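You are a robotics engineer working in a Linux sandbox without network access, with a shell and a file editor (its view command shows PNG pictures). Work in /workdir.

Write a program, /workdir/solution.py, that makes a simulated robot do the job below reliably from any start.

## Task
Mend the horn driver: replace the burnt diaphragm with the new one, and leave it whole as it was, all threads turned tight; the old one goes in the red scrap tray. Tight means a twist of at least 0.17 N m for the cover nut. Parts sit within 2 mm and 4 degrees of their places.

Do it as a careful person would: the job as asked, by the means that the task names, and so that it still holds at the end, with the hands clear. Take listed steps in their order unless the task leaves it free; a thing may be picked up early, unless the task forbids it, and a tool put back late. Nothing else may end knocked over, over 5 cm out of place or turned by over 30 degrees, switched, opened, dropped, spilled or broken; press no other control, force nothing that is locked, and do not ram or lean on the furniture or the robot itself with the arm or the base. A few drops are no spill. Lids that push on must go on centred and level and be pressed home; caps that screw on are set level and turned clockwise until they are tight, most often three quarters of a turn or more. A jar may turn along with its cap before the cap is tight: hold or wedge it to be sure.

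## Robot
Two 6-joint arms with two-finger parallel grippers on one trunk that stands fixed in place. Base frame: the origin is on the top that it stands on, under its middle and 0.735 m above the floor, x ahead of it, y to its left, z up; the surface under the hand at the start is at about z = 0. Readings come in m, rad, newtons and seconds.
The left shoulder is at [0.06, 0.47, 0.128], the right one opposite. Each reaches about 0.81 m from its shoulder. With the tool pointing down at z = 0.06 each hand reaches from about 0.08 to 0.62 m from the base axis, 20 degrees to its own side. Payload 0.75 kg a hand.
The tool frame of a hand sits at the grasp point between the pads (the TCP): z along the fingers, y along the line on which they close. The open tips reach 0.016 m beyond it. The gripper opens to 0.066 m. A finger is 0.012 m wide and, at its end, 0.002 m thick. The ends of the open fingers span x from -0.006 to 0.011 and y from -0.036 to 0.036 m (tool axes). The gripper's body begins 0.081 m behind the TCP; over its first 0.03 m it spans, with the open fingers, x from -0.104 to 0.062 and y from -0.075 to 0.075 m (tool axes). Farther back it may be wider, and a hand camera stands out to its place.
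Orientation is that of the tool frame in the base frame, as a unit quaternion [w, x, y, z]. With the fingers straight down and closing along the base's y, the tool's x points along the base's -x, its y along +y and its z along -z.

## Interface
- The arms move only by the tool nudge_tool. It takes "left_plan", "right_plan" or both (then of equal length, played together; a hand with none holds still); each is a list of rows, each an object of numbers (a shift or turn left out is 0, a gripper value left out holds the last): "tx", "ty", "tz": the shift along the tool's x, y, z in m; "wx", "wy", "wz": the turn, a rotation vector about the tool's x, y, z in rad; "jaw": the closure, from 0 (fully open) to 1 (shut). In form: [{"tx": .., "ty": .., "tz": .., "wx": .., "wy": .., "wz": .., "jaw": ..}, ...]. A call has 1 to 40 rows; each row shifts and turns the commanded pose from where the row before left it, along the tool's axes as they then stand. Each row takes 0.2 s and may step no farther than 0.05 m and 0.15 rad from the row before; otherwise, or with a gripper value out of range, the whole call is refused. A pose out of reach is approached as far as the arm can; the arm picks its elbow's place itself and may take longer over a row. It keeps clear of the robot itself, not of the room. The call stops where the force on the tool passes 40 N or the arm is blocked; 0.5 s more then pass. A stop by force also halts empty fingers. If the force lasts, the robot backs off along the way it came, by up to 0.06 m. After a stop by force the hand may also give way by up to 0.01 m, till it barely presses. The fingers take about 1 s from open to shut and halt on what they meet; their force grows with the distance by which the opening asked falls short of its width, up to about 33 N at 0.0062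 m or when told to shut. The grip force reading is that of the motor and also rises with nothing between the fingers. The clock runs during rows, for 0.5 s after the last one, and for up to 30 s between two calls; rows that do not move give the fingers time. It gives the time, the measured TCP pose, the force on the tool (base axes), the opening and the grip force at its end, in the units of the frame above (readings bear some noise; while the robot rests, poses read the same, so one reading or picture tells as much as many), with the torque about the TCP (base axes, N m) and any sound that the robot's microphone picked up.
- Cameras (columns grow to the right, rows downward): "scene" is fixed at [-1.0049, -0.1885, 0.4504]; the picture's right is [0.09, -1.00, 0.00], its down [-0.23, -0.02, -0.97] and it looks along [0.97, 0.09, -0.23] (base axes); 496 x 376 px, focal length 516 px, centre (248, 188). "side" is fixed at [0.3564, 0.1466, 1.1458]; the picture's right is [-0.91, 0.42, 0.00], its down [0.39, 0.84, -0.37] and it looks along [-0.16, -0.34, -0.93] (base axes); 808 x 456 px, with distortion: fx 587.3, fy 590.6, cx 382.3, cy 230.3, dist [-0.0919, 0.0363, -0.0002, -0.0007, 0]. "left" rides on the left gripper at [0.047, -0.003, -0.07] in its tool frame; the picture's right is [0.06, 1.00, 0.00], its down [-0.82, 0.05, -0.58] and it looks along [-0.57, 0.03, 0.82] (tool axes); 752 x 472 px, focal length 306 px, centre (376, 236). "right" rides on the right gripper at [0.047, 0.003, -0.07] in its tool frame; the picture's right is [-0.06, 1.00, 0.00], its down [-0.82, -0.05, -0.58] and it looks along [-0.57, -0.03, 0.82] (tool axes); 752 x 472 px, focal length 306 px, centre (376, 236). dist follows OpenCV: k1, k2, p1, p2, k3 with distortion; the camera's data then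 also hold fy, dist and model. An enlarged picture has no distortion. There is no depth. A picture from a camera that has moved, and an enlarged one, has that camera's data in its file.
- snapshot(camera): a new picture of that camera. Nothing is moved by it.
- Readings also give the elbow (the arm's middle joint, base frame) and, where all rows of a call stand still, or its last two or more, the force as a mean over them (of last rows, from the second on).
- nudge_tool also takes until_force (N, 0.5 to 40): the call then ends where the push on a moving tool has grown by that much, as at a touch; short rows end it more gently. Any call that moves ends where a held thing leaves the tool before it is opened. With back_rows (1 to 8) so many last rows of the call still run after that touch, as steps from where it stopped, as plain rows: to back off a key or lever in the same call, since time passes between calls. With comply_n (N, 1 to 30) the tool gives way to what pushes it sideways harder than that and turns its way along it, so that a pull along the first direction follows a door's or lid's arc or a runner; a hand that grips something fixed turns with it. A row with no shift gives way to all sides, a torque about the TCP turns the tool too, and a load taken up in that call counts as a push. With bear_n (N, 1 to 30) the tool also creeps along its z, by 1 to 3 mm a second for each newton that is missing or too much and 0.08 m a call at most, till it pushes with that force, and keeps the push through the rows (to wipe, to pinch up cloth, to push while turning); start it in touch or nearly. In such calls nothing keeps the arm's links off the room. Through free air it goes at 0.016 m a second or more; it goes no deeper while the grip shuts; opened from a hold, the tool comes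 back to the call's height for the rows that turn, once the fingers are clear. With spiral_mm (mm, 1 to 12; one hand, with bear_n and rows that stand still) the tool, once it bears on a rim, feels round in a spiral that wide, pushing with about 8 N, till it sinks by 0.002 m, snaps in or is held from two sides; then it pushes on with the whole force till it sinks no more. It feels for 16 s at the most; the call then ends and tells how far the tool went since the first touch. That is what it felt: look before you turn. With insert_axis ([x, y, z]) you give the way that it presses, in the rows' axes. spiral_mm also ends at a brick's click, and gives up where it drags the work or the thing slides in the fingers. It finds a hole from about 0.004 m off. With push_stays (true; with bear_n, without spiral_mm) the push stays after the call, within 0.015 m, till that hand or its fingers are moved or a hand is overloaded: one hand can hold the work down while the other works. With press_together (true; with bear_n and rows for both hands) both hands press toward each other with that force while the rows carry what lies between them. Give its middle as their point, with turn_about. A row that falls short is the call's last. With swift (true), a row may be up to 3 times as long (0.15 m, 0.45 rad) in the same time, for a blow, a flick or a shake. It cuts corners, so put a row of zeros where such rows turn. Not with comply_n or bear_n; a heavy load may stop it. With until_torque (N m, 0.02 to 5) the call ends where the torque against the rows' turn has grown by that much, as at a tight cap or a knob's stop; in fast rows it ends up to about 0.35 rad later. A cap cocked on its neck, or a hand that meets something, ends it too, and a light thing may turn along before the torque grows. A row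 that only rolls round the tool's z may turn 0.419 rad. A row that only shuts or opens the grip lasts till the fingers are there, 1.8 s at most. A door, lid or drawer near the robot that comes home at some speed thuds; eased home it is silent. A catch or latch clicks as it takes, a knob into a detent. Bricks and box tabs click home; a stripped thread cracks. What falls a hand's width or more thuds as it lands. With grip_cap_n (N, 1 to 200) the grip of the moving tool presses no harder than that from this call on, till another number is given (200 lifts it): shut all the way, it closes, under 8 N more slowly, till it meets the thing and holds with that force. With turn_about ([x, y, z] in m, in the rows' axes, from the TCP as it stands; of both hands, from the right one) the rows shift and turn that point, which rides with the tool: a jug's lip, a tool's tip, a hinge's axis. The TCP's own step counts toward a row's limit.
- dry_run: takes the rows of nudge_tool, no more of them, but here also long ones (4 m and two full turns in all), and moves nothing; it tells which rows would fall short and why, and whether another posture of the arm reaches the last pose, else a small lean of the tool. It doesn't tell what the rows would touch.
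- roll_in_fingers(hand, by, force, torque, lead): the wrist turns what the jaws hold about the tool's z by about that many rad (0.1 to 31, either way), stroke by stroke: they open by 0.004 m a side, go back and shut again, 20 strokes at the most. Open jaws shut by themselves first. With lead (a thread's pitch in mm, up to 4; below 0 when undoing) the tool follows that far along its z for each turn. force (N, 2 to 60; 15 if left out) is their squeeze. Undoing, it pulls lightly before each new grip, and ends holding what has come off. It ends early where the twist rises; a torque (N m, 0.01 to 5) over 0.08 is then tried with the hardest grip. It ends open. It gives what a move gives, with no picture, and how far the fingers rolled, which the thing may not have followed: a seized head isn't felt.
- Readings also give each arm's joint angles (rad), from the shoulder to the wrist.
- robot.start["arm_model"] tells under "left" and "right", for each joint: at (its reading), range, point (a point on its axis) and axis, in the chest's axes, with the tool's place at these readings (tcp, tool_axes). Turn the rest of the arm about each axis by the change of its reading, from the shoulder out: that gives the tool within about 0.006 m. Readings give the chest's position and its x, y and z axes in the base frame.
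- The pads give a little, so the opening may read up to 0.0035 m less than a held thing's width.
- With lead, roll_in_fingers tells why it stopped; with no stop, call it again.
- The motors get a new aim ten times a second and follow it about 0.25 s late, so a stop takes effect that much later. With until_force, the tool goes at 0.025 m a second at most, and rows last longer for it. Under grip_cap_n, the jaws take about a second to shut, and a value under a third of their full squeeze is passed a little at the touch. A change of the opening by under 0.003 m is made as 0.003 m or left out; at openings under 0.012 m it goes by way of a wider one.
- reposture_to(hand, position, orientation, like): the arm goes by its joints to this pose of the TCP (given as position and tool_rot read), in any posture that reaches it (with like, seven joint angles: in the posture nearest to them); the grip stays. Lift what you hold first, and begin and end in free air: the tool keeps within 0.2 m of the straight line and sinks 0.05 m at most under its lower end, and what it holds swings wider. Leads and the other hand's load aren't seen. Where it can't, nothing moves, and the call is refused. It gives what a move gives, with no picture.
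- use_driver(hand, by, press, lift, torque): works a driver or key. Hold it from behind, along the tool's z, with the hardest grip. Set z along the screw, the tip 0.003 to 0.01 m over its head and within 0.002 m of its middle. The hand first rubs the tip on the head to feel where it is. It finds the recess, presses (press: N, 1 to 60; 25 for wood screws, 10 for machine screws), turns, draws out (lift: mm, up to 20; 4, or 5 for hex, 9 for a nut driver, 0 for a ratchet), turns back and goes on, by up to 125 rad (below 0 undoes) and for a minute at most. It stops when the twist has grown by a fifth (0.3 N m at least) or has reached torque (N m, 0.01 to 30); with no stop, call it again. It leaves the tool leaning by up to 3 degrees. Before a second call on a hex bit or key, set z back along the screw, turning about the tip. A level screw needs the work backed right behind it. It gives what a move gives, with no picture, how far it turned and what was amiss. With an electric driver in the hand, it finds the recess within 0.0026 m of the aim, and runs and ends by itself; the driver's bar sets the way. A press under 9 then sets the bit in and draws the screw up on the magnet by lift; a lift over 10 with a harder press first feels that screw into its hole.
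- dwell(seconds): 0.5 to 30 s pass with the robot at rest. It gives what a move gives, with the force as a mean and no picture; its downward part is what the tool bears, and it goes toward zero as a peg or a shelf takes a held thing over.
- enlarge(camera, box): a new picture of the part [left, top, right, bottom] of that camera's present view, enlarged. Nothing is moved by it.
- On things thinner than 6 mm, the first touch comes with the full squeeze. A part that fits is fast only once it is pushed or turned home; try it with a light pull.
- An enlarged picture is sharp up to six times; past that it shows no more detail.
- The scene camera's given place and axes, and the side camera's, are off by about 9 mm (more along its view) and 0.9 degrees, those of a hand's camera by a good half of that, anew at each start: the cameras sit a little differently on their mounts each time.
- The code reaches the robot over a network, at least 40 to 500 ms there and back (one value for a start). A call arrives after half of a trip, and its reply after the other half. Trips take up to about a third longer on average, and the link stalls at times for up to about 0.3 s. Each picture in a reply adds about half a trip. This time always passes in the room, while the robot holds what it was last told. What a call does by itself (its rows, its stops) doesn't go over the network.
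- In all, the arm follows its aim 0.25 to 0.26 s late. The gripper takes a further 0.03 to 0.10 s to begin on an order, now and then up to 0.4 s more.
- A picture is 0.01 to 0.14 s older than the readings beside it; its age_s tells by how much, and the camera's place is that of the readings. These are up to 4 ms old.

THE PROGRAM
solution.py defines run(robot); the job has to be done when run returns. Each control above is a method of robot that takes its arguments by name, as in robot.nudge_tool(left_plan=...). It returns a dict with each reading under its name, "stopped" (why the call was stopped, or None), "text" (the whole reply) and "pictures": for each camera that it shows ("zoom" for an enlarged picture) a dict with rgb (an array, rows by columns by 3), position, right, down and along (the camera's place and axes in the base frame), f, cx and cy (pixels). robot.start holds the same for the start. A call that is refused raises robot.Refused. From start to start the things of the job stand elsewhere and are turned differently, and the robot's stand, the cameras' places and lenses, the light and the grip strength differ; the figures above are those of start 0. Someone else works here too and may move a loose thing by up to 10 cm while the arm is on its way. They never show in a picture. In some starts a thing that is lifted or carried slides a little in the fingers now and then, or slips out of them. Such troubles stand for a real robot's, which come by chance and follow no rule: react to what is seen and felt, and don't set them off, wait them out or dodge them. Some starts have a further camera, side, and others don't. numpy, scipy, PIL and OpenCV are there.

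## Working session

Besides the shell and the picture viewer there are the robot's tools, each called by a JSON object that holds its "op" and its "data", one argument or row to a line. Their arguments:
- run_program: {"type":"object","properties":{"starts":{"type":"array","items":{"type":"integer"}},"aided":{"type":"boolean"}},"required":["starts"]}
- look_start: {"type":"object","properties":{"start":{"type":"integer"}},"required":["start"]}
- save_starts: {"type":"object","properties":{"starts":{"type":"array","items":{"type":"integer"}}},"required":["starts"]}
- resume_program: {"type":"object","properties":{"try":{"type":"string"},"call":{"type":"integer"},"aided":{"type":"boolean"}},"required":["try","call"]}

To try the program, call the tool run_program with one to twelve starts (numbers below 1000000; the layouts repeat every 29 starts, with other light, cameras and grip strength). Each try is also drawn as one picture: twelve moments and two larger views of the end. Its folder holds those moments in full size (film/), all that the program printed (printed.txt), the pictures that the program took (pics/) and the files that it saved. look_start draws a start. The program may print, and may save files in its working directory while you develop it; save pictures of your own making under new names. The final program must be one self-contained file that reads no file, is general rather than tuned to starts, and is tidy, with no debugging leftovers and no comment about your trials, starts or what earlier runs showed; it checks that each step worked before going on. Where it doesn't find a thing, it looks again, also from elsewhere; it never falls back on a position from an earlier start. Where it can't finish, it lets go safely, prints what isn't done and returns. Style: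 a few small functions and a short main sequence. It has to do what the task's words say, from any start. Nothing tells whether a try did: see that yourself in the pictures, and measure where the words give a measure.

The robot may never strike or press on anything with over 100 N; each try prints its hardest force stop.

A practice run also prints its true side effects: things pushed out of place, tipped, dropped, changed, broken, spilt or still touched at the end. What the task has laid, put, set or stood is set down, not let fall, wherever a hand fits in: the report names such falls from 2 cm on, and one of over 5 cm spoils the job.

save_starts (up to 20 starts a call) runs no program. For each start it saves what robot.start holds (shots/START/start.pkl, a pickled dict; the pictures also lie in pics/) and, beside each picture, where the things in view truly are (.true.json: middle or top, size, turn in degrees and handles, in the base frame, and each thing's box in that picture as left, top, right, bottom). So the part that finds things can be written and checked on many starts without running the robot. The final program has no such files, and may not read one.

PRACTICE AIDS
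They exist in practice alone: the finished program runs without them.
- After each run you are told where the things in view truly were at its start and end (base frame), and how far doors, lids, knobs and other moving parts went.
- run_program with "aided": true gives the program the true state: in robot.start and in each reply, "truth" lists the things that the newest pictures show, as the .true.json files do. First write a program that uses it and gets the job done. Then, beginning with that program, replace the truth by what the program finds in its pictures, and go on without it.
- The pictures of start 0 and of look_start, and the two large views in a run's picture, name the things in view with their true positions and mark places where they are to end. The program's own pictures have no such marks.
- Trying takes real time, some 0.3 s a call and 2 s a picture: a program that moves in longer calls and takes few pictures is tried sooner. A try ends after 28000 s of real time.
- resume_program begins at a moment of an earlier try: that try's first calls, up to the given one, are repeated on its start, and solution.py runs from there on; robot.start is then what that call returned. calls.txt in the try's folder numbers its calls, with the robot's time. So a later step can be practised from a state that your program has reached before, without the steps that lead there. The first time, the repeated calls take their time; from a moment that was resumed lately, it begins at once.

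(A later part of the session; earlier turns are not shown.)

View /workdir/v/a.png

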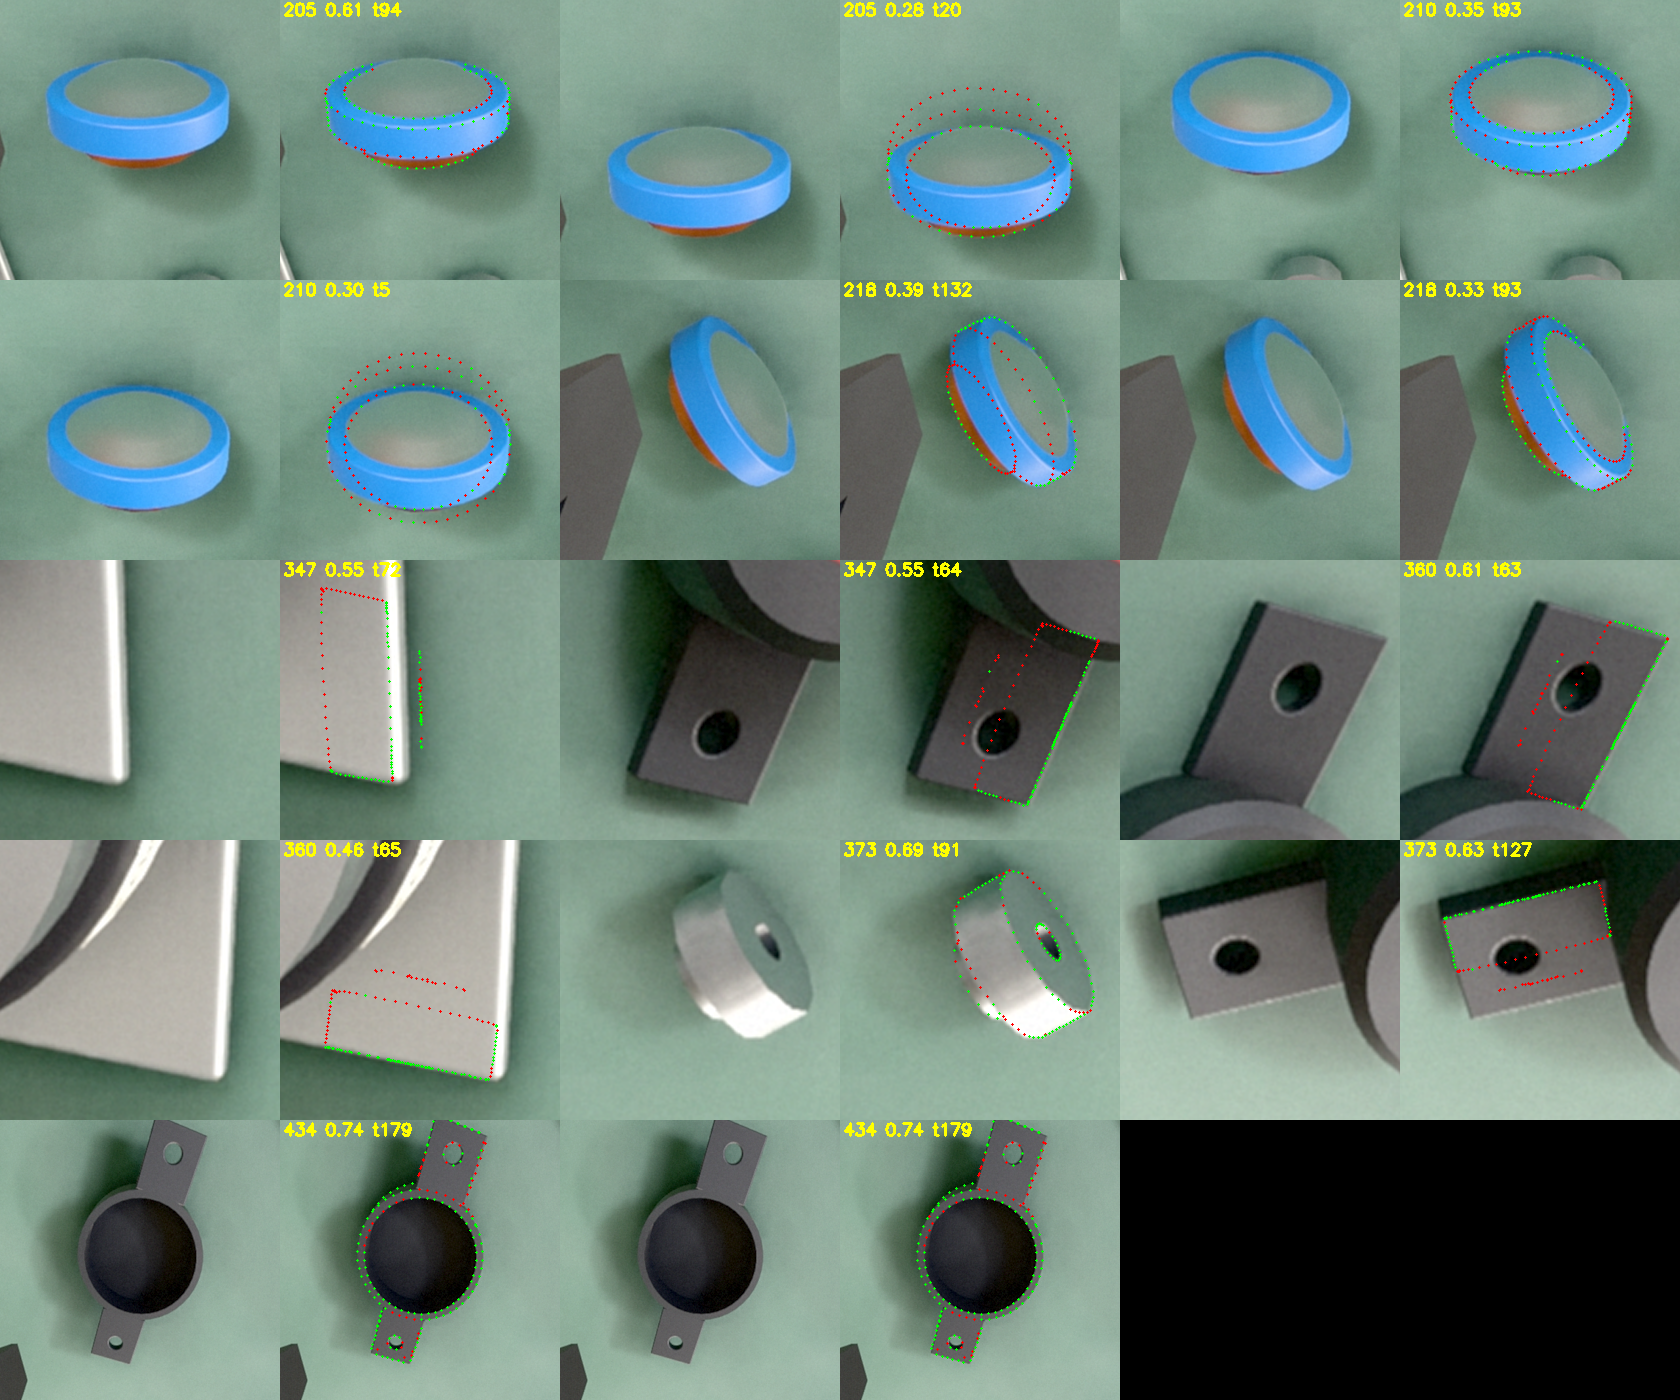

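```bash
cd /workdir && ls && wc -l src/*.py && cat src/a_core.py
```

```text
V.pkl
V2.pkl
ba.py
body.py
devlib.py
drv.pkl
drv0.py
ed.py
fing.pkl
fing0.py
fing1.py
fit0.py
jl.py
lag.py
mk.sh
mont.py
off.py
old
pics
runs
shots
solution.py
src
start0
v
  437 src/a_core.py
  193 src/b_hand.py
  288 src/c_bench.py
  361 src/d_job.py
   56 src/t10.py
   27 src/t11.py
   40 src/t12.py
    7 src/t7.py
   12 src/t8.py
    9 src/t9.py
   89 src/z_dev.py
 1519 total
"""Mend a horn driver with the right hand: swap the burnt diaphragm for the new one.

The arm's readings are off by millimetres and degrees, so edge models of the fingers, the driver
and its parts are fitted to the hand camera's pictures, and the hand is steered by those fits.
Poses are 4 x 4 matrices in the base frame, lengths are in metres and angles in radians.
"""
from collections import namedtuple
from contextlib import suppress
from functools import cached_property, partial
from itertools import chain, islice, product
from operator import itemgetter

import cv2
import numpy as np
from numpy.linalg import inv, norm
from scipy.ndimage import distance_transform_edt
from scipy.spatial.transform import Rotation

MM, DEG, UP = 0.001, np.pi / 180, (0, 0, 1)


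class Trouble(Exception):
    """A step did not work, and trying again did not help."""


class Slipped(Trouble):
    """A part is not, or not squarely, where it should be: in the fingers or where they put it."""


# ---------------------------------------------------------------- geometry

def pose(place=(0, 0, 0), turn=(0, 0, 0)):
    result = np.eye(4)
    result[:3, :3], result[:3, 3] = Rotation.from_rotvec(turn).as_matrix(), place
    return result


def yawed(place, yaw):
    return pose(place, (0, 0, yaw))


def hand_down(place, yaw):
    """The tool pointing straight down, its camera looking the way of yaw."""
    return yawed(place, yaw) @ pose(turn=(0, np.pi, 0))


def yaw_of(frame):
    return np.arctan2(-frame[0, 1], frame[1, 1])


def plumb(tool, height):
    """The tool at this height, pointing straight down."""
    return hand_down((*tool[:2, 3], height), yaw_of(tool))


def bearing(vector):
    return np.arctan2(vector[1], vector[0])


def wrap(angle):
    return (angle + np.pi) % (2 * np.pi) - np.pi


def moved(frame, step):
    """The frame shifted by step[:3] and turned about its origin by step[3:], in the outer axes."""
    result = pose(turn=step[3:]) @ frame
    result[:3, 3] = frame[:3, 3] + step[:3]
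    return result


def raised(frame, height):
    return pose((0, 0, height)) @ frame


def step_between(start, end):
    return np.r_[end[:3, 3] - start[:3, 3], Rotation.from_matrix(end[:3, :3] @ start[:3, :3].T).as_rotvec()]


def offset(frame, place):
    """How far the frame lies beside the place and how far above it."""
    return norm((frame - place)[:2, 3]), (frame - place)[2, 3]


def tilt(frame):
    return np.arccos(frame[2, 2].clip(-1, 1))


def carried(frame, points):
    return np.asarray(points) @ frame[:3, :3].T + frame[:3, 3]


def spread(flat, up, lean, yaw):
    """Standard deviations of a pose: level and upright in mm, lean and yaw in degrees."""
    return np.array([flat * MM, flat * MM, up * MM, lean * DEG, lean * DEG, yaw * DEG])


def grid(flat, up, pitch):
    """Shifts of up to flat to the sides and up to up in height, the latter twice as far apart."""
    sides, heights = [np.arange(-(size // step), size // step + 1) * step
                      for size, step in ((flat, pitch), (up, 2 * pitch))]
    return np.stack(np.meshgrid(sides, sides, heights), -1).reshape(-1, 3)


def turns(axis, reach, pitch):
    """Turns about the axis by up to so many degrees either way."""
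    return [pose(turn=np.multiply(axis, angle * DEG)) for angle in np.arange(-reach, reach + 1, pitch)]


def tumbles(pitch):
    """Turns that point the z axis every way, about so many degrees apart."""
    return [yawed((0, 0, 0), yaw) @ pose(turn=(0, lean, 0)) for lean in np.arange(0, 181, pitch) * DEG
            for yaw in np.linspace(-np.pi, np.pi, int(360 / pitch * np.sin(lean)) + 1, endpoint=False)]


# ---------------------------------------------------------------- shapes, measured in mm

# edges: rows of a point and its tangent; solids: upright cylinders (x, y, radius, foot, top);
# barrel: whether the first of these is truly round, so that its flanks show as edges
Shape = namedtuple("Shape", "edges solids barrel", defaults=[False])


def rim(radius, z, x=0, count=48):
    angles = (np.arange(count) + 0.5) * 2 * np.pi / count
    cos, sin = np.cos(angles), np.sin(angles)
    return np.c_[x + radius * cos, radius * sin, z + 0 * cos, -sin, cos, 0 * cos]


def line(start, end, count):
    start, way = np.array(start), np.subtract(end, start)
    shares = (np.arange(count)[:, None] + 0.5) / count
    return np.c_[start + shares * way, np.tile(way / norm(way), (count, 1))]


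def polygon(radius, z, count):
    corners = rim(radius, z, count=count)[:, :3]
    return np.vstack([line(start, end, 4) for start, end in zip(corners, np.roll(corners, 1, 0))])


def mirrored(*edges):
    """These edges with their mirror images in x and in y."""
    return np.vstack([edge * ((x, y, 1) * 2) for edge in edges for x in (1, -1) for y in (1, -1)])


def shape(edges, solids=(), barrel=False):
    return Shape(np.vstack(edges) * MM, np.reshape(solids, (-1, 5)) * MM, barrel)


def flanks(solid, eye):
    """The edges along a cylinder about the z axis as seen from this point, the more the longer they look."""
    _, _, radius, foot, top = solid
    aside = norm(eye[:2])
    angles = bearing(eye) + np.arccos(radius / max(aside, radius)) * np.array([1, -1])
    heights = np.linspace(foot, top, 2 + int(20 * max(aside - radius, 0) / norm(eye) * (top - foot) / radius))[1:-1]
    return np.reshape([(radius * np.cos(angle), radius * np.sin(angle), z, 0, 0, MM)
                       for angle in angles for z in heights], (-1, 6))


def placed(model, frame):
    """The shape at this frame; solids that lean give way to upright ones around them."""
    x, y, radius, foot, top = model.solids.T
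    middles, half = carried(frame, np.c_[x, y, (foot + top) / 2]), (top - foot) / 2
    rise = half * abs(frame[2, 2]) + radius * np.sin(tilt(frame))
    return Shape(np.c_[carried(frame, model.edges[:, :3]), model.edges[:, 3:] @ frame[:3, :3].T],
                 np.c_[middles[:, :2], np.hypot(radius, half * np.sin(tilt(frame))), middles[:, 2:] + np.c_[-rise, rise]])


def joined(*models):
    return Shape(np.vstack([model.edges for model in models]), np.vstack([model.solids for model in models]))


def finger_shape(gap):
    y = gap / MM / 2 - 0.1
    edges = np.vstack([line((6.7, y, 16), (0.1, y, 16.1), 10),
                       line((-2.3, y + 0.2, 14.1), (-19.43, y + 4.99, -33), 24),
                       line((8.64, y + 2.11, 14.8), (13.17, y + 12.25, -8), 20)])
    return shape([edges, edges * ((1, -1, 1) * 2)])


def finger_hull(gap, side):
    corners = [(8.4, 0, 16), (8.4, 1.6, 16), (-1.6, 0, 16), (-27, 7, -54), (-19, 50, -54), (20, 40, -43),
               (16.5, 20, -25)]
    return (np.array(corners) * MM + (0, gap / 2, 0)) * (1, side, 1)


def hand_hull(gap):
    """Points all over the fingers, the camera, the gripper's body and the wrist, in the tool frame."""
    half = gap / MM / 2
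    steps = [((-2, 9), half + 2, 16), ((-10, 13), half + 12, -8), ((-17, 17), half + 20, -25), ((-22, 20), half + 40, -43),
             ((30, 66), 22, -62), ((-40, 40), 75, -81), ((-104, 62), 45, -81), ((-104, 62), 45, -115), ((-45, 45), 45, -200)]
    return np.array([(x, y, z) for ends, half, z in steps
                     for x in np.linspace(*ends, 2 + (ends[1] - ends[0]) // 20)
                     for y in (np.linspace(-half, half, 5) if z < -50 else (-half, half))]) * MM


BODY = shape([rim(56.04, 60, count=96), rim(60, 21.2, count=60), rim(2, 73.9, 44, 8), rim(2, 73.9, -44, 8),
              rim(4.8, 6.8, 80, 8), rim(4.8, 6.8, -80, 8),
              mirrored(line((67.7, 16, 4.8), (67.7, 58, 4.8), 10), line((0, 61.8, 4.8), (64, 61.8, 4.8), 13),
                       line((89.9, 0, 3.4), (89.9, 10, 3.4), 2), line((70, 12.1, 3.4), (88, 12.1, 3.4), 4))],
             [(0, 0, 59.5, 22, 43), (0, 0, 55.8, 5, 60), (0, 0, 91, 0, 3.4), (44, 0, 3.6, 60, 73), (-44, 0, 3.6, 60, 73)])
COVER = shape([rim(16.04, 26.4), rim(25.96, 26), rim(29, 23), rim(29, 0), rim(26, 0),
               *[rim(3.9, z, x, 8) for x in (-44, 44) for z in (0, 6)],
               mirrored(*[line((31, 10.9, z), (53, 10.9, z), 8) for z in (0.5, 6)],
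                        *[line((54, 0, z), (54, 9, z), 3) for z in (0.3, 5.8)])],
              [(0, 0, 29, 0, 23), (0, 0, 26, 0, 26)] + [(x, 0, 11, 0.3, 6) for x in (-43, -32, 32, 43)], True)
NUT = shape([rim(3.17, 13, count=24), polygon(12.55, 13, 12), polygon(12.55, 4, 12),
             rim(6.7, 0, count=16), rim(3, 0, count=24)], [(0, 0, 12.4, 4, 13), (0, 0, 6.5, 0, 13)], True)
DIAPHRAGM = shape([rim(20, 15.75), rim(25, 15.1), rim(25, 7), rim(17, 0)],
                  [(0, 0, 25, 7, 15.1), (0, 0, 17, 0, 15), (0, 0, 12, 15, 22)], True)
TRAY = shape([mirrored(line((69, 0, 30), (69, 48, 30), 12), line((0, 59, 30), (58, 59, 30), 14))],
             [(x, y, 7, 0, 29) for x, y in mirrored(line((69, 0, 0), (69, 56, 0), 5), line((0, 59, 0), (66, 59, 0), 6))[:, :2]]
             + [(0, 0, 75, 0, 4)])
STAND = shape([np.zeros((0, 6))], [(0, 0, 50, 0, 60), (0, 0, 33, 0, 110), (-25, 0, 30, 0, 170), (-60, 0, 40, 0, 400)])

# where the parts belong on the driver
HALF_TURN = yawed((0, 0, 0), np.pi)
DIAPHRAGM_SEAT, COVER_SEAT = pose((0, 0, 53 * MM)), pose((0, 0, 60 * MM))
NUT_SEATS = [turn @ pose((-44 * MM, 0, 66 * MM)) for turn in (np.eye(4), HALF_TURN)]
DRIVER = joined(BODY, placed(COVER, COVER_SEAT), *[placed(NUT, seat) for seat in NUT_SEATS])


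def is_red(red, green, blue):
    return red > 1.3 * np.maximum(green, blue)


def is_blue(red, green, blue):
    return (blue > 1.4 * red) & (blue > 1.1 * green)


def is_table(red, green, blue):
    return (green > 1.13 * red + 2) & (green > 0.95 * blue)


def is_metal(*rgb):
    return ~is_table(*rgb)


def is_burnt(*rgb):
    return ~is_table(*rgb) & ~is_blue(*rgb)


class Part:
    """A thing on the bench, painted in a colour along a ring (radius and height), and where it was last seen.

    The fingers pinch it across width at the height of its waist; it looks the same after a turn by period.
    """

    def __init__(self, name, model, colour, ring, period, width=0, waist=0):
        self.name, self.model, self.colour, self.paint = name, model, colour, rim(*ring, count=12)[:, :3] * MM
        self.period, self.width, self.waist = period, width * MM, waist * MM
        self.place = self.seat = None

    @property
    def radius(self):
        return max(norm(self.model.solids[:, :2], axis=1) + self.model.solids[:, 2])

    @property
    def spins(self):
        return turns(UP, self.period // 2, 3)

    @cached_property
    def core(self):
        """The shape without what sticks out of the round part that the fingers take."""
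        near = norm(self.model.edges[:, :2], axis=1) < self.width / 2 + MM
        return self.model._replace(edges=self.model.edges[near][::2]) if self.width else self.model

    def corners(self, frame):
        return carried(frame, np.r_[self.model.edges[::4, :3], [(0, 0, self.model.solids[:, 4].max())]])

    def middle(self, frame):
        return carried(frame, (0, 0, self.model.solids[:, 4].max() / 2))

    def lying(self, attitude, spot):
        """The pose in which the part, turned like this, has its middle over the spot and its round part rests on it."""
        lowest = carried(attitude, np.r_[self.core.edges[:, :3], [(0, 0, self.model.solids[:, 4].max())]])[:, 2].min()
        return pose(spot - np.r_[self.middle(attitude)[:2], lowest]) @ attitude

    @property
    def sits(self):
        if self.seat is None or self.place is None:
            return False
        beside, above = offset(self.place, self.seat)
        return beside < 2 * MM and abs(above) < 1.5 * MM and tilt(self.place) < 4 * DEG


# ---------------------------------------------------------------- pictures

class View:
    """A picture, with the camera's pose and a mask of what the fingers and their load hide."""

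    def __init__(self, picture):
        self.rgb, self.focal = picture["rgb"], picture["f"]
        self.middle = np.array([picture["cx"], picture["cy"]]) - 0.5
        axes = np.c_[picture["right"], picture["down"], picture["along"]]
        self.camera = pose(picture["position"], Rotation.from_matrix(axes).as_rotvec())
        self.masked = np.zeros(self.rgb.shape[:2], np.uint8)

    def shrunk(self, scale):
        small = View.__new__(View)
        small.rgb, small.masked = [cv2.resize(image, None, fx=scale, fy=scale, interpolation=cv2.INTER_AREA)
                                   for image in (self.rgb, self.masked)]
        small.focal, small.middle, small.camera = self.focal * scale, (self.middle + 0.5) * scale - 0.5, self.camera
        return small

    @cached_property
    def slopes(self):
        smooth = cv2.GaussianBlur(self.rgb.astype(np.float32), (0, 0), 0.7)
        return cv2.Sobel(smooth, -1, 1, 0) / 8, cv2.Sobel(smooth, -1, 0, 1) / 8

    @cached_property
    def grain(self):
        """Cosine and sine of twice the direction across the edge at each pixel, fading where there is none."""
        x, y = self.slopes
        xx, xy, yy = [cv2.GaussianBlur((a * b).sum(2), (0, 0), 1.5) for a, b in ((x, x), (x, y), (y, y))]
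        return np.dstack([xx - yy, 2 * xy]) * ((self.masked == 0) / (xx + yy + 30))[..., None]

    def scale(self, point):
        """Pixels to the metre at this point."""
        return self.focal / max(carried(inv(self.camera), point)[2], 30 * MM)

    def pixels(self, points):
        local = carried(inv(self.camera), points)
        return local[..., :2] / np.maximum(local[..., 2:], MM) * self.focal + self.middle

    def mask(self, points, margin=4):
        hull = cv2.convexHull(self.pixels(points).clip(-20000, 20000).round().astype(np.int32))
        cv2.fillPoly(self.masked, [hull], 1)
        cv2.polylines(self.masked, [hull], True, 1, 2 * margin)
        vars(self).pop("grain", None)

    def sample(self, image, pixels):
        """Which of the pixels show the bench, and the image's values there."""
        inside = ((pixels > 4) & (pixels < np.array(self.masked.shape[::-1]) - 5)).all(-1)
        columns, rows = np.moveaxis(np.where(inside[..., None], pixels, 0).round().astype(int), -1, 0)
        return inside & (self.masked[rows, columns] == 0), image[rows, columns]

    def coloured(self, colour, points):
        """Which of the points are shown, and which are shown in this colour."""
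        shown, rgb = self.sample(cv2.blur(self.rgb, (3, 3)), self.pixels(points))
        return shown, shown & colour(*np.moveaxis(rgb.astype(float), -1, 0))

    def unhidden(self, model, frame):
        """The model's edges that its solids do not hide."""
        eye = (self.camera - frame)[:3, 3] @ frame[:3, :3]
        edges = np.r_[model.edges, flanks(model.solids[0], eye)] if model.barrel else model.edges
        solids = model.solids[:, None] + np.array([0, 0, -0.4, 0.2, -0.2]) * MM
        rays, offsets = eye - edges[:, :3], edges[:, :2] - solids[..., :2]
        enter, leave = np.sort([(solids[..., end] - edges[:, 2]) / rays[:, 2] for end in (3, 4)], 0).clip(0, 1)
        nearest = (-(offsets * rays[:, :2]).sum(2) / ((rays[:, :2] ** 2).sum(1) + 1e-12)).clip(enter, leave)
        hidden = (enter < leave) & (norm(offsets + nearest[..., None] * rays[:, :2], axis=2) < solids[..., 2])
        return edges[~hidden.any(0)]

    def project(self, edges, frame):
        """The edges' pixels and their normals in the picture."""
        pixels = self.pixels(carried(frame, edges[:, :3]))
        along = self.pixels(carried(frame, edges[:, :3] + 0.1 * edges[:, 3:])) - pixels
        return pixels, along[:, ::-1] * (1, -1) / (norm(along, axis=1, keepdims=True) + 1e-12)

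    def outline(self, model, frame):
        """The model's edge points that can be seen, with their pixels and normals."""
        edges = self.unhidden(model, frame)
        pixels, normals = self.project(edges, frame)
        shown, _ = self.sample(self.masked, pixels)
        return edges[shown, :3], pixels[shown], normals[shown]

    def edges_near(self, pixels, normals, reach):
        """How far along each normal the likeliest edge lies, and a weight from its contrast."""
        offsets = np.arange(-2 * reach - 1, 2 * reach + 1.01, 0.5)
        tangents = normals[:, ::-1] * (1, -1)
        tracks = [(pixels + k * tangents)[:, None] + offsets[:, None] * normals[:, None] for k in (-1, 0, 1)]
        x, y = [sum(cv2.remap(slope, track.astype(np.float32), None, cv2.INTER_CUBIC) for track in tracks) / 3
                for slope in self.slopes]
        across, along = [norm(x * way[:, None, :1] + y * way[:, None, 1:], axis=2) for way in (normals, tangents)]
        before, here, after = across[:, :-2], across[:, 1:-1], across[:, 2:]
        peaks = (here > before) & (here >= after) & (here > 2 * along[:, 1:-1]) & (here > 2.5)
        merit = peaks * np.sqrt(here) * np.exp(-0.5 * (offsets[1:-1] / reach) ** 2)
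        best = np.arange(len(pixels)), merit.argmax(1)
        bend = np.minimum(before[best] - 2 * here[best] + after[best], -1e-6)
        distances = offsets[1:-1][best[1]] + peaks[best] * 0.25 * (before[best] - after[best]) / bend
        return distances, peaks[best] * np.minimum(here[best] / 15, 1)

    def merit(self, model, frame):
        """The share of the model's whole outline that lies on edges, in the direction where it is least."""
        pixels, normals = self.project(self.unhidden(model, frame), frame)
        distances, weights = self.edges_near(pixels, normals, 1.5)
        matched = self.sample(self.masked, pixels)[0] & (abs(distances) < 1.2) & (weights > 0)
        crowds = np.exp(-((pixels[:, None] - pixels) ** 2).sum(2) / 18).sum(1, keepdims=True)
        lengths = (normals @ rim(1, 0, count=12)[:, :2].T) ** 2 / crowds
        return (matched @ lengths / lengths.sum(0)).min()

    def best_shift(self, model, frame, shifts):
        """How well the model's outline lies along edges at the best of these shifts of the frame, and that pose."""
        edges = self.unhidden(model, frame)
        x, y = self.project(edges, frame)[1].T
        points, moves = np.float32(carried(inv(self.camera) @ frame, edges[:, :3])), np.float32(shifts @ self.camera[:3, :3])
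        right, down, along = points.T[:, None] + moves.T[..., None]
        zoom, middle = np.float32(self.focal) / along.clip(np.float32(MM)), np.float32(self.middle)
        grain = cv2.remap(self.grain, right * zoom + middle[0], down * zoom + middle[1], cv2.INTER_NEAREST)
        pattern = np.float32(np.c_[x * x - y * y, 2 * x * y])
        pattern -= pattern.mean(0)                        # so that a mere straight edge scores nothing
        scores = grain.reshape(len(shifts), -1) @ pattern.ravel() / (norm(pattern) + 1e-6)
        return scores.max(), pose(shifts[scores.argmax()]) @ frame

    def search(self, model, frames, shifts):
        batches = np.array_split(shifts, len(shifts) // 5000 + 1)
        return max((self.best_shift(model, frame, batch) for frame in frames for batch in batches), key=itemgetter(0))[1]

    def locate(self, model, guess, flat, up, sigma, spins=(np.eye(4),)):
        """Search within so many mm of the guess and fit the model there; give the share that matches and the pose."""
        pitch = 2.5 * norm((guess - self.camera)[:3, 3]) / self.focal
        start = self.search(model, [guess], grid(flat * MM, up * MM, pitch))
        start = self.search(model, [start @ spin for spin in spins], grid(pitch, 0, pitch))
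        return fit([self], model, start, start, sigma)


def fit(views, model, frame, prior, sigma, reaches=(4, 3, 2, 2, 1.5, 1)):
    """Draw the model onto the views' edges; give the share of its outline that matches, and its pose."""
    for reach in reaches:
        matches = []
        for view in views:
            points, pixels, normals = view.outline(model, frame)
            if len(points) < 24:
                return 0.0, frame
            distances, weights = view.edges_near(pixels, normals, reach)
            matches.append((view, points, pixels + distances[:, None] * normals, normals, weights))
        weights = np.concatenate([match[-1] for match in matches])

        def misses(trial):
            return np.concatenate([((view.pixels(carried(trial, points)) - found) * normals).sum(1)
                                   for view, points, found, normals, _ in matches])

        for _ in range(3):
            miss = misses(frame)
            slope = np.array([misses(moved(frame, 1e-6 * way)) - miss for way in np.eye(6)]) / 1e-6
            weighted = slope * weights / (1 + (2 * miss / reach) ** 2)
            pull = weighted @ miss + step_between(prior, frame) / sigma ** 2
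            frame = moved(frame, -np.linalg.solve(weighted @ slope.T + np.diag(sigma ** -2.0), pull))
    return np.mean((abs(miss) < 0.8) & (weights > 0)), frame
```

```bash
cd /workdir && cat src/b_hand.py
```

```text
# ---------------------------------------------------------------- the arm

OPEN = 66 * MM
CARRY, HIGH = 125 * MM, 310 * MM                          # heights that clear the driver, and the leaflet too
TIP, PINCH = 16 * MM, 11 * MM                             # from the TCP to the fingers' ends, and to where they pinch
AXES = ("tx", "ty", "tz", "wx", "wy", "wz")
JOINTS = [0, 1, 3, 4, 5, 6]
SLACK = np.array([1, 11, 6, 1, 2, 2]) * 0.001             # how far each joint trails its aim as a rule
FRICTION = np.array([3, 12, 10, 4, 5, 6]) * 0.001         # and how far at most
NIMBLE = [1, 3, 4, 5]                                     # of these joints, the shoulder and the wrist's three


def swung(grasp, angle):
    """The pose of a part in the tool frame after it has swung between the pads by this angle."""
    return pose((0, 0, PINCH), (0, angle, 0)) @ pose((0, 0, -PINCH)) @ grasp


class Hand:
    """The right arm and its camera. Poses are true ones, as far as the last sight of the driver tells."""

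    def __init__(self, robot):
        self.robot, self.reply = robot, robot.start
        self.error, self.lag = np.zeros(6), np.zeros(6)
        self.mount = inv(self.reading) @ View(robot.start["pictures"]["right"]).camera
        self.shoulder = np.array(robot.start["arm_model"]["right"]["point"][0][:2])

    @property
    def reading(self):
        w, x, y, z = self.reply["right_tool_rot"]
        return pose(self.reply["right_position"], Rotation.from_quat([x, y, z, w]).as_rotvec())

    @property
    def pose(self):
        return moved(self.reading, self.error)

    @property
    def gap(self):
        return self.reply["right_finger_gap"]

    @property
    def twist(self):
        """The torque that holds the hand back from turning clockwise."""
        return self.reply["right_ft_torque"][2]

    def wrist(self, tool):
        """The angle of the last joint with the tool pointing down at this pose."""
        return wrap(bearing(tool[:2, 3] - self.shoulder) - yaw_of(tool))

    def jacobian(self):
        model, links, axes, points = self.robot.start["arm_model"]["right"], np.eye(4), [], []
        for joint in JOINTS:
            axis, point = np.array(model["axis"][joint]), np.array(model["point"][joint])
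            axes.append(links[:3, :3] @ axis)
            points.append(carried(links, point))
            angle = self.reply["right_joint angles"][joint] - model["at"][joint]
            links = links @ pose(point, axis * angle) @ pose(-point)
        return np.c_[np.cross(axes, carried(links, model["tcp"]) - np.array(points)), axes].T

    def rows(self, steps):
        """Steps in the base's axes, as rows in the axes of the moving tool."""
        frame = self.reading
        for step in steps:
            yield dict(zip(AXES, np.r_[step[:3] @ frame[:3, :3], step[3:] @ frame[:3, :3]].tolist()))
            frame = moved(frame, step)

    def play(self, rows, touching=False, **options):
        """Play rows of the tool's steps and keep count of the joints' lag; give the reason of a stop."""
        aim, rows = self.reading, list(rows)
        for row in rows:
            step = [row.get(name, 0) for name in AXES]
            aim = aim @ pose(step[:3], step[3:])
        self.reply = self.robot.nudge_tool(right_plan=rows, **options)
        self.lag = self.lag + np.linalg.solve(self.jacobian(), step_between(self.reading, aim))
        if not touching:
            self.lag = self.lag.clip(-FRICTION, FRICTION)
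        if self.reply["stopped"]:
            self.lag = np.zeros(6)
        return self.reply["stopped"]

    def shift(self, step, pace=25 * MM, **options):
        """Take up the joints' slack, then shift and turn the aim by this step in the base's axes."""
        jacobian = self.jacobian()
        slack = jacobian @ (SLACK * np.tanh(np.linalg.solve(jacobian, step) / 0.0015) - self.lag)
        count = int(np.clip(np.ceil(max(norm(step[:3]) / pace, norm(step[3:]) / 0.14)), 1, 39))
        slack /= max(1, norm(slack[:3]) / 0.04, norm(slack[3:]) / 0.1)
        return self.play(self.rows([slack] + [step / count] * count), **options)

    def press(self, force, drag):
        """Sink until the load bears on something with this force, and keep it so while dragging it this way."""
        still, count = [np.zeros(6)] * 7, min(int(norm(drag) / (2 * MM)) + 1, 26)
        steps = still + [np.r_[drag, 0, 0, 0] / count] * count + still
        self.check(self.play(self.rows(steps), bear_n=force, insert_axis=(-self.reading[2, :3]).tolist()))

    def toward(self, goal, **options):
        return self.shift(step_between(self.pose, goal), **options)

    def eased(self, goal, frame=None):
        """The step that brings the tool, or a frame riding on it, to a goal close by, letting it lean a little.

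        Base and elbow stick and slip by millimetres, so only the shoulder and the wrist take part.
        """
        jacobian, frame = self.jacobian()[:, NIMBLE], self.pose if frame is None else frame
        effect = np.r_[jacobian[:3] + np.cross(jacobian[3:].T, (frame - self.pose)[:3, 3]).T, jacobian[5:]]
        return jacobian @ np.linalg.solve(effect, step_between(frame, goal)[[0, 1, 2, 5]])

    def near(self, goal, distance, turn=1.5 * DEG):
        miss = step_between(self.pose, goal)
        return norm(miss[:3] * (1, 1, 0.7)) < distance and norm(miss[3:5]) < 2.5 * DEG and abs(miss[5]) < turn

    def go(self, goal, within=3 * MM, **options):
        """Move through free air until the hand is this near to the goal, or as near as a few tries bring it."""
        for _ in range(4):
            if self.near(goal, within):
                return
            step = self.eased(goal) if self.near(goal, 5 * MM, np.pi) else step_between(self.pose, goal)
            self.check(self.shift(step, **options))
        if norm((goal - self.pose)[:3, 3]) > 15 * MM:
            raise Trouble("the hand does not get where it should")

    def check(self, stopped):
        if stopped:
            raise Slipped("the part slipped out") if "left the tool" in stopped else Trouble("the hand met something")

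    def rise(self, height, **options):
        self.check(self.toward(raised(self.pose, height), **options))

    def back_off(self, distance):
        self.check(self.toward(self.pose @ pose((0, 0, -distance)), pace=8 * MM))

    def crossing(self, goal):
        """The step to the goal's place and yaw, turning the way that the wrist allows."""
        swing = wrap(bearing(goal[:2, 3] - self.shoulder) - bearing(self.pose[:2, 3] - self.shoulder))
        turn = swing + self.reply["right_joint angles"][6] - self.wrist(goal)
        return np.r_[(goal - self.pose)[:3, 3], 0, 0, turn + wrap(yaw_of(goal) - yaw_of(self.pose) - turn)]

    def reaches(self, goal):
        crossing = self.crossing(plumb(goal, max(goal[2, 3], CARRY)))
        steps = [crossing, step_between(moved(self.pose, crossing), goal)]
        return "every row is in reach" in self.robot.dry_run(right_plan=list(self.rows(steps)))["text"]

    def travel(self, goal, height):
        """Rise to this height with the hand plumb, cross to above the goal and sink to it."""
        above = plumb(goal, max(height, goal[2, 3]))
        if offset(self.pose, goal)[0] > 20 * MM or abs(self.crossing(goal)[5]) > 20 * DEG:
            clear = plumb(self.pose, max(above[2, 3], self.pose[2, 3]))
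            if not self.near(clear, 5 * MM):
                self.check(self.toward(clear))
            self.check(self.shift(self.crossing(above)))
            self.go(above, 8 * MM)
        self.go(goal, pace=15 * MM)

    def jaws(self, gap):
        self.play([{"jaw": 1 - min(gap / OPEN, 1)}], touching=True)

    def look(self, box=None):
        """A picture from the hand, or an enlarged part of it."""
        if box:
            view = View(self.robot.enlarge(camera="right", box=box)["pictures"]["zoom"])
        else:
            view = View(self.robot.snapshot(camera="right")["pictures"]["right"])
        view.camera = self.pose @ self.mount
        for side in (1, -1):
            view.mask(carried(self.pose, finger_hull(self.gap, side)))
        return view

    def close_up(self, view, point):
        """An enlarged picture around this point, if that is far off and the hand still where it took the view."""
        size, zoom = np.array(view.masked.shape[::-1]), min(3 / MM / view.scale(point), 6)
        if zoom < 1.2 or not np.allclose(view.camera, self.pose @ self.mount):
            return view
        corner = (view.pixels(point) - size / zoom / 2).clip(0, size - size / zoom)
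        return self.look([int(side) for side in (*corner, *corner + size / zoom)])

    def calibrate(self):
        """Find how the camera truly sits on the hand, from the open fingers in its pictures."""
        fingers, given, whole = finger_shape(OPEN), inv(self.mount), self.look()
        corners = whole.pixels(carried(self.pose, [(15 * MM, -50 * MM, TIP), (-20 * MM, 50 * MM, 0)]))
        views = [whole, self.look([int(side) for side in corners.ravel()])]
        for view in views:
            view.camera, view.masked[:] = np.eye(4), 0
        sigma = spread(4, 8, 0.7, 0.7)
        _, tool = fit([whole], fingers, whole.search(fingers, [given], grid(10 * MM, 18 * MM, 0.6 * MM)), given, sigma)
        match, tool = fit(views, fingers, tool, given, sigma, (3, 2, 1.5, 1))
        if match > 0.7:
            self.mount = inv(tool)
        return match > 0.7

    def correct(self, view, seen, true):
        """A fixed thing was just seen at one pose and is known to be at another: mend the hand's pose by it."""
        self.error = step_between(self.reading, true @ inv(seen) @ self.pose)
        view.camera = self.pose @ self.mount
```

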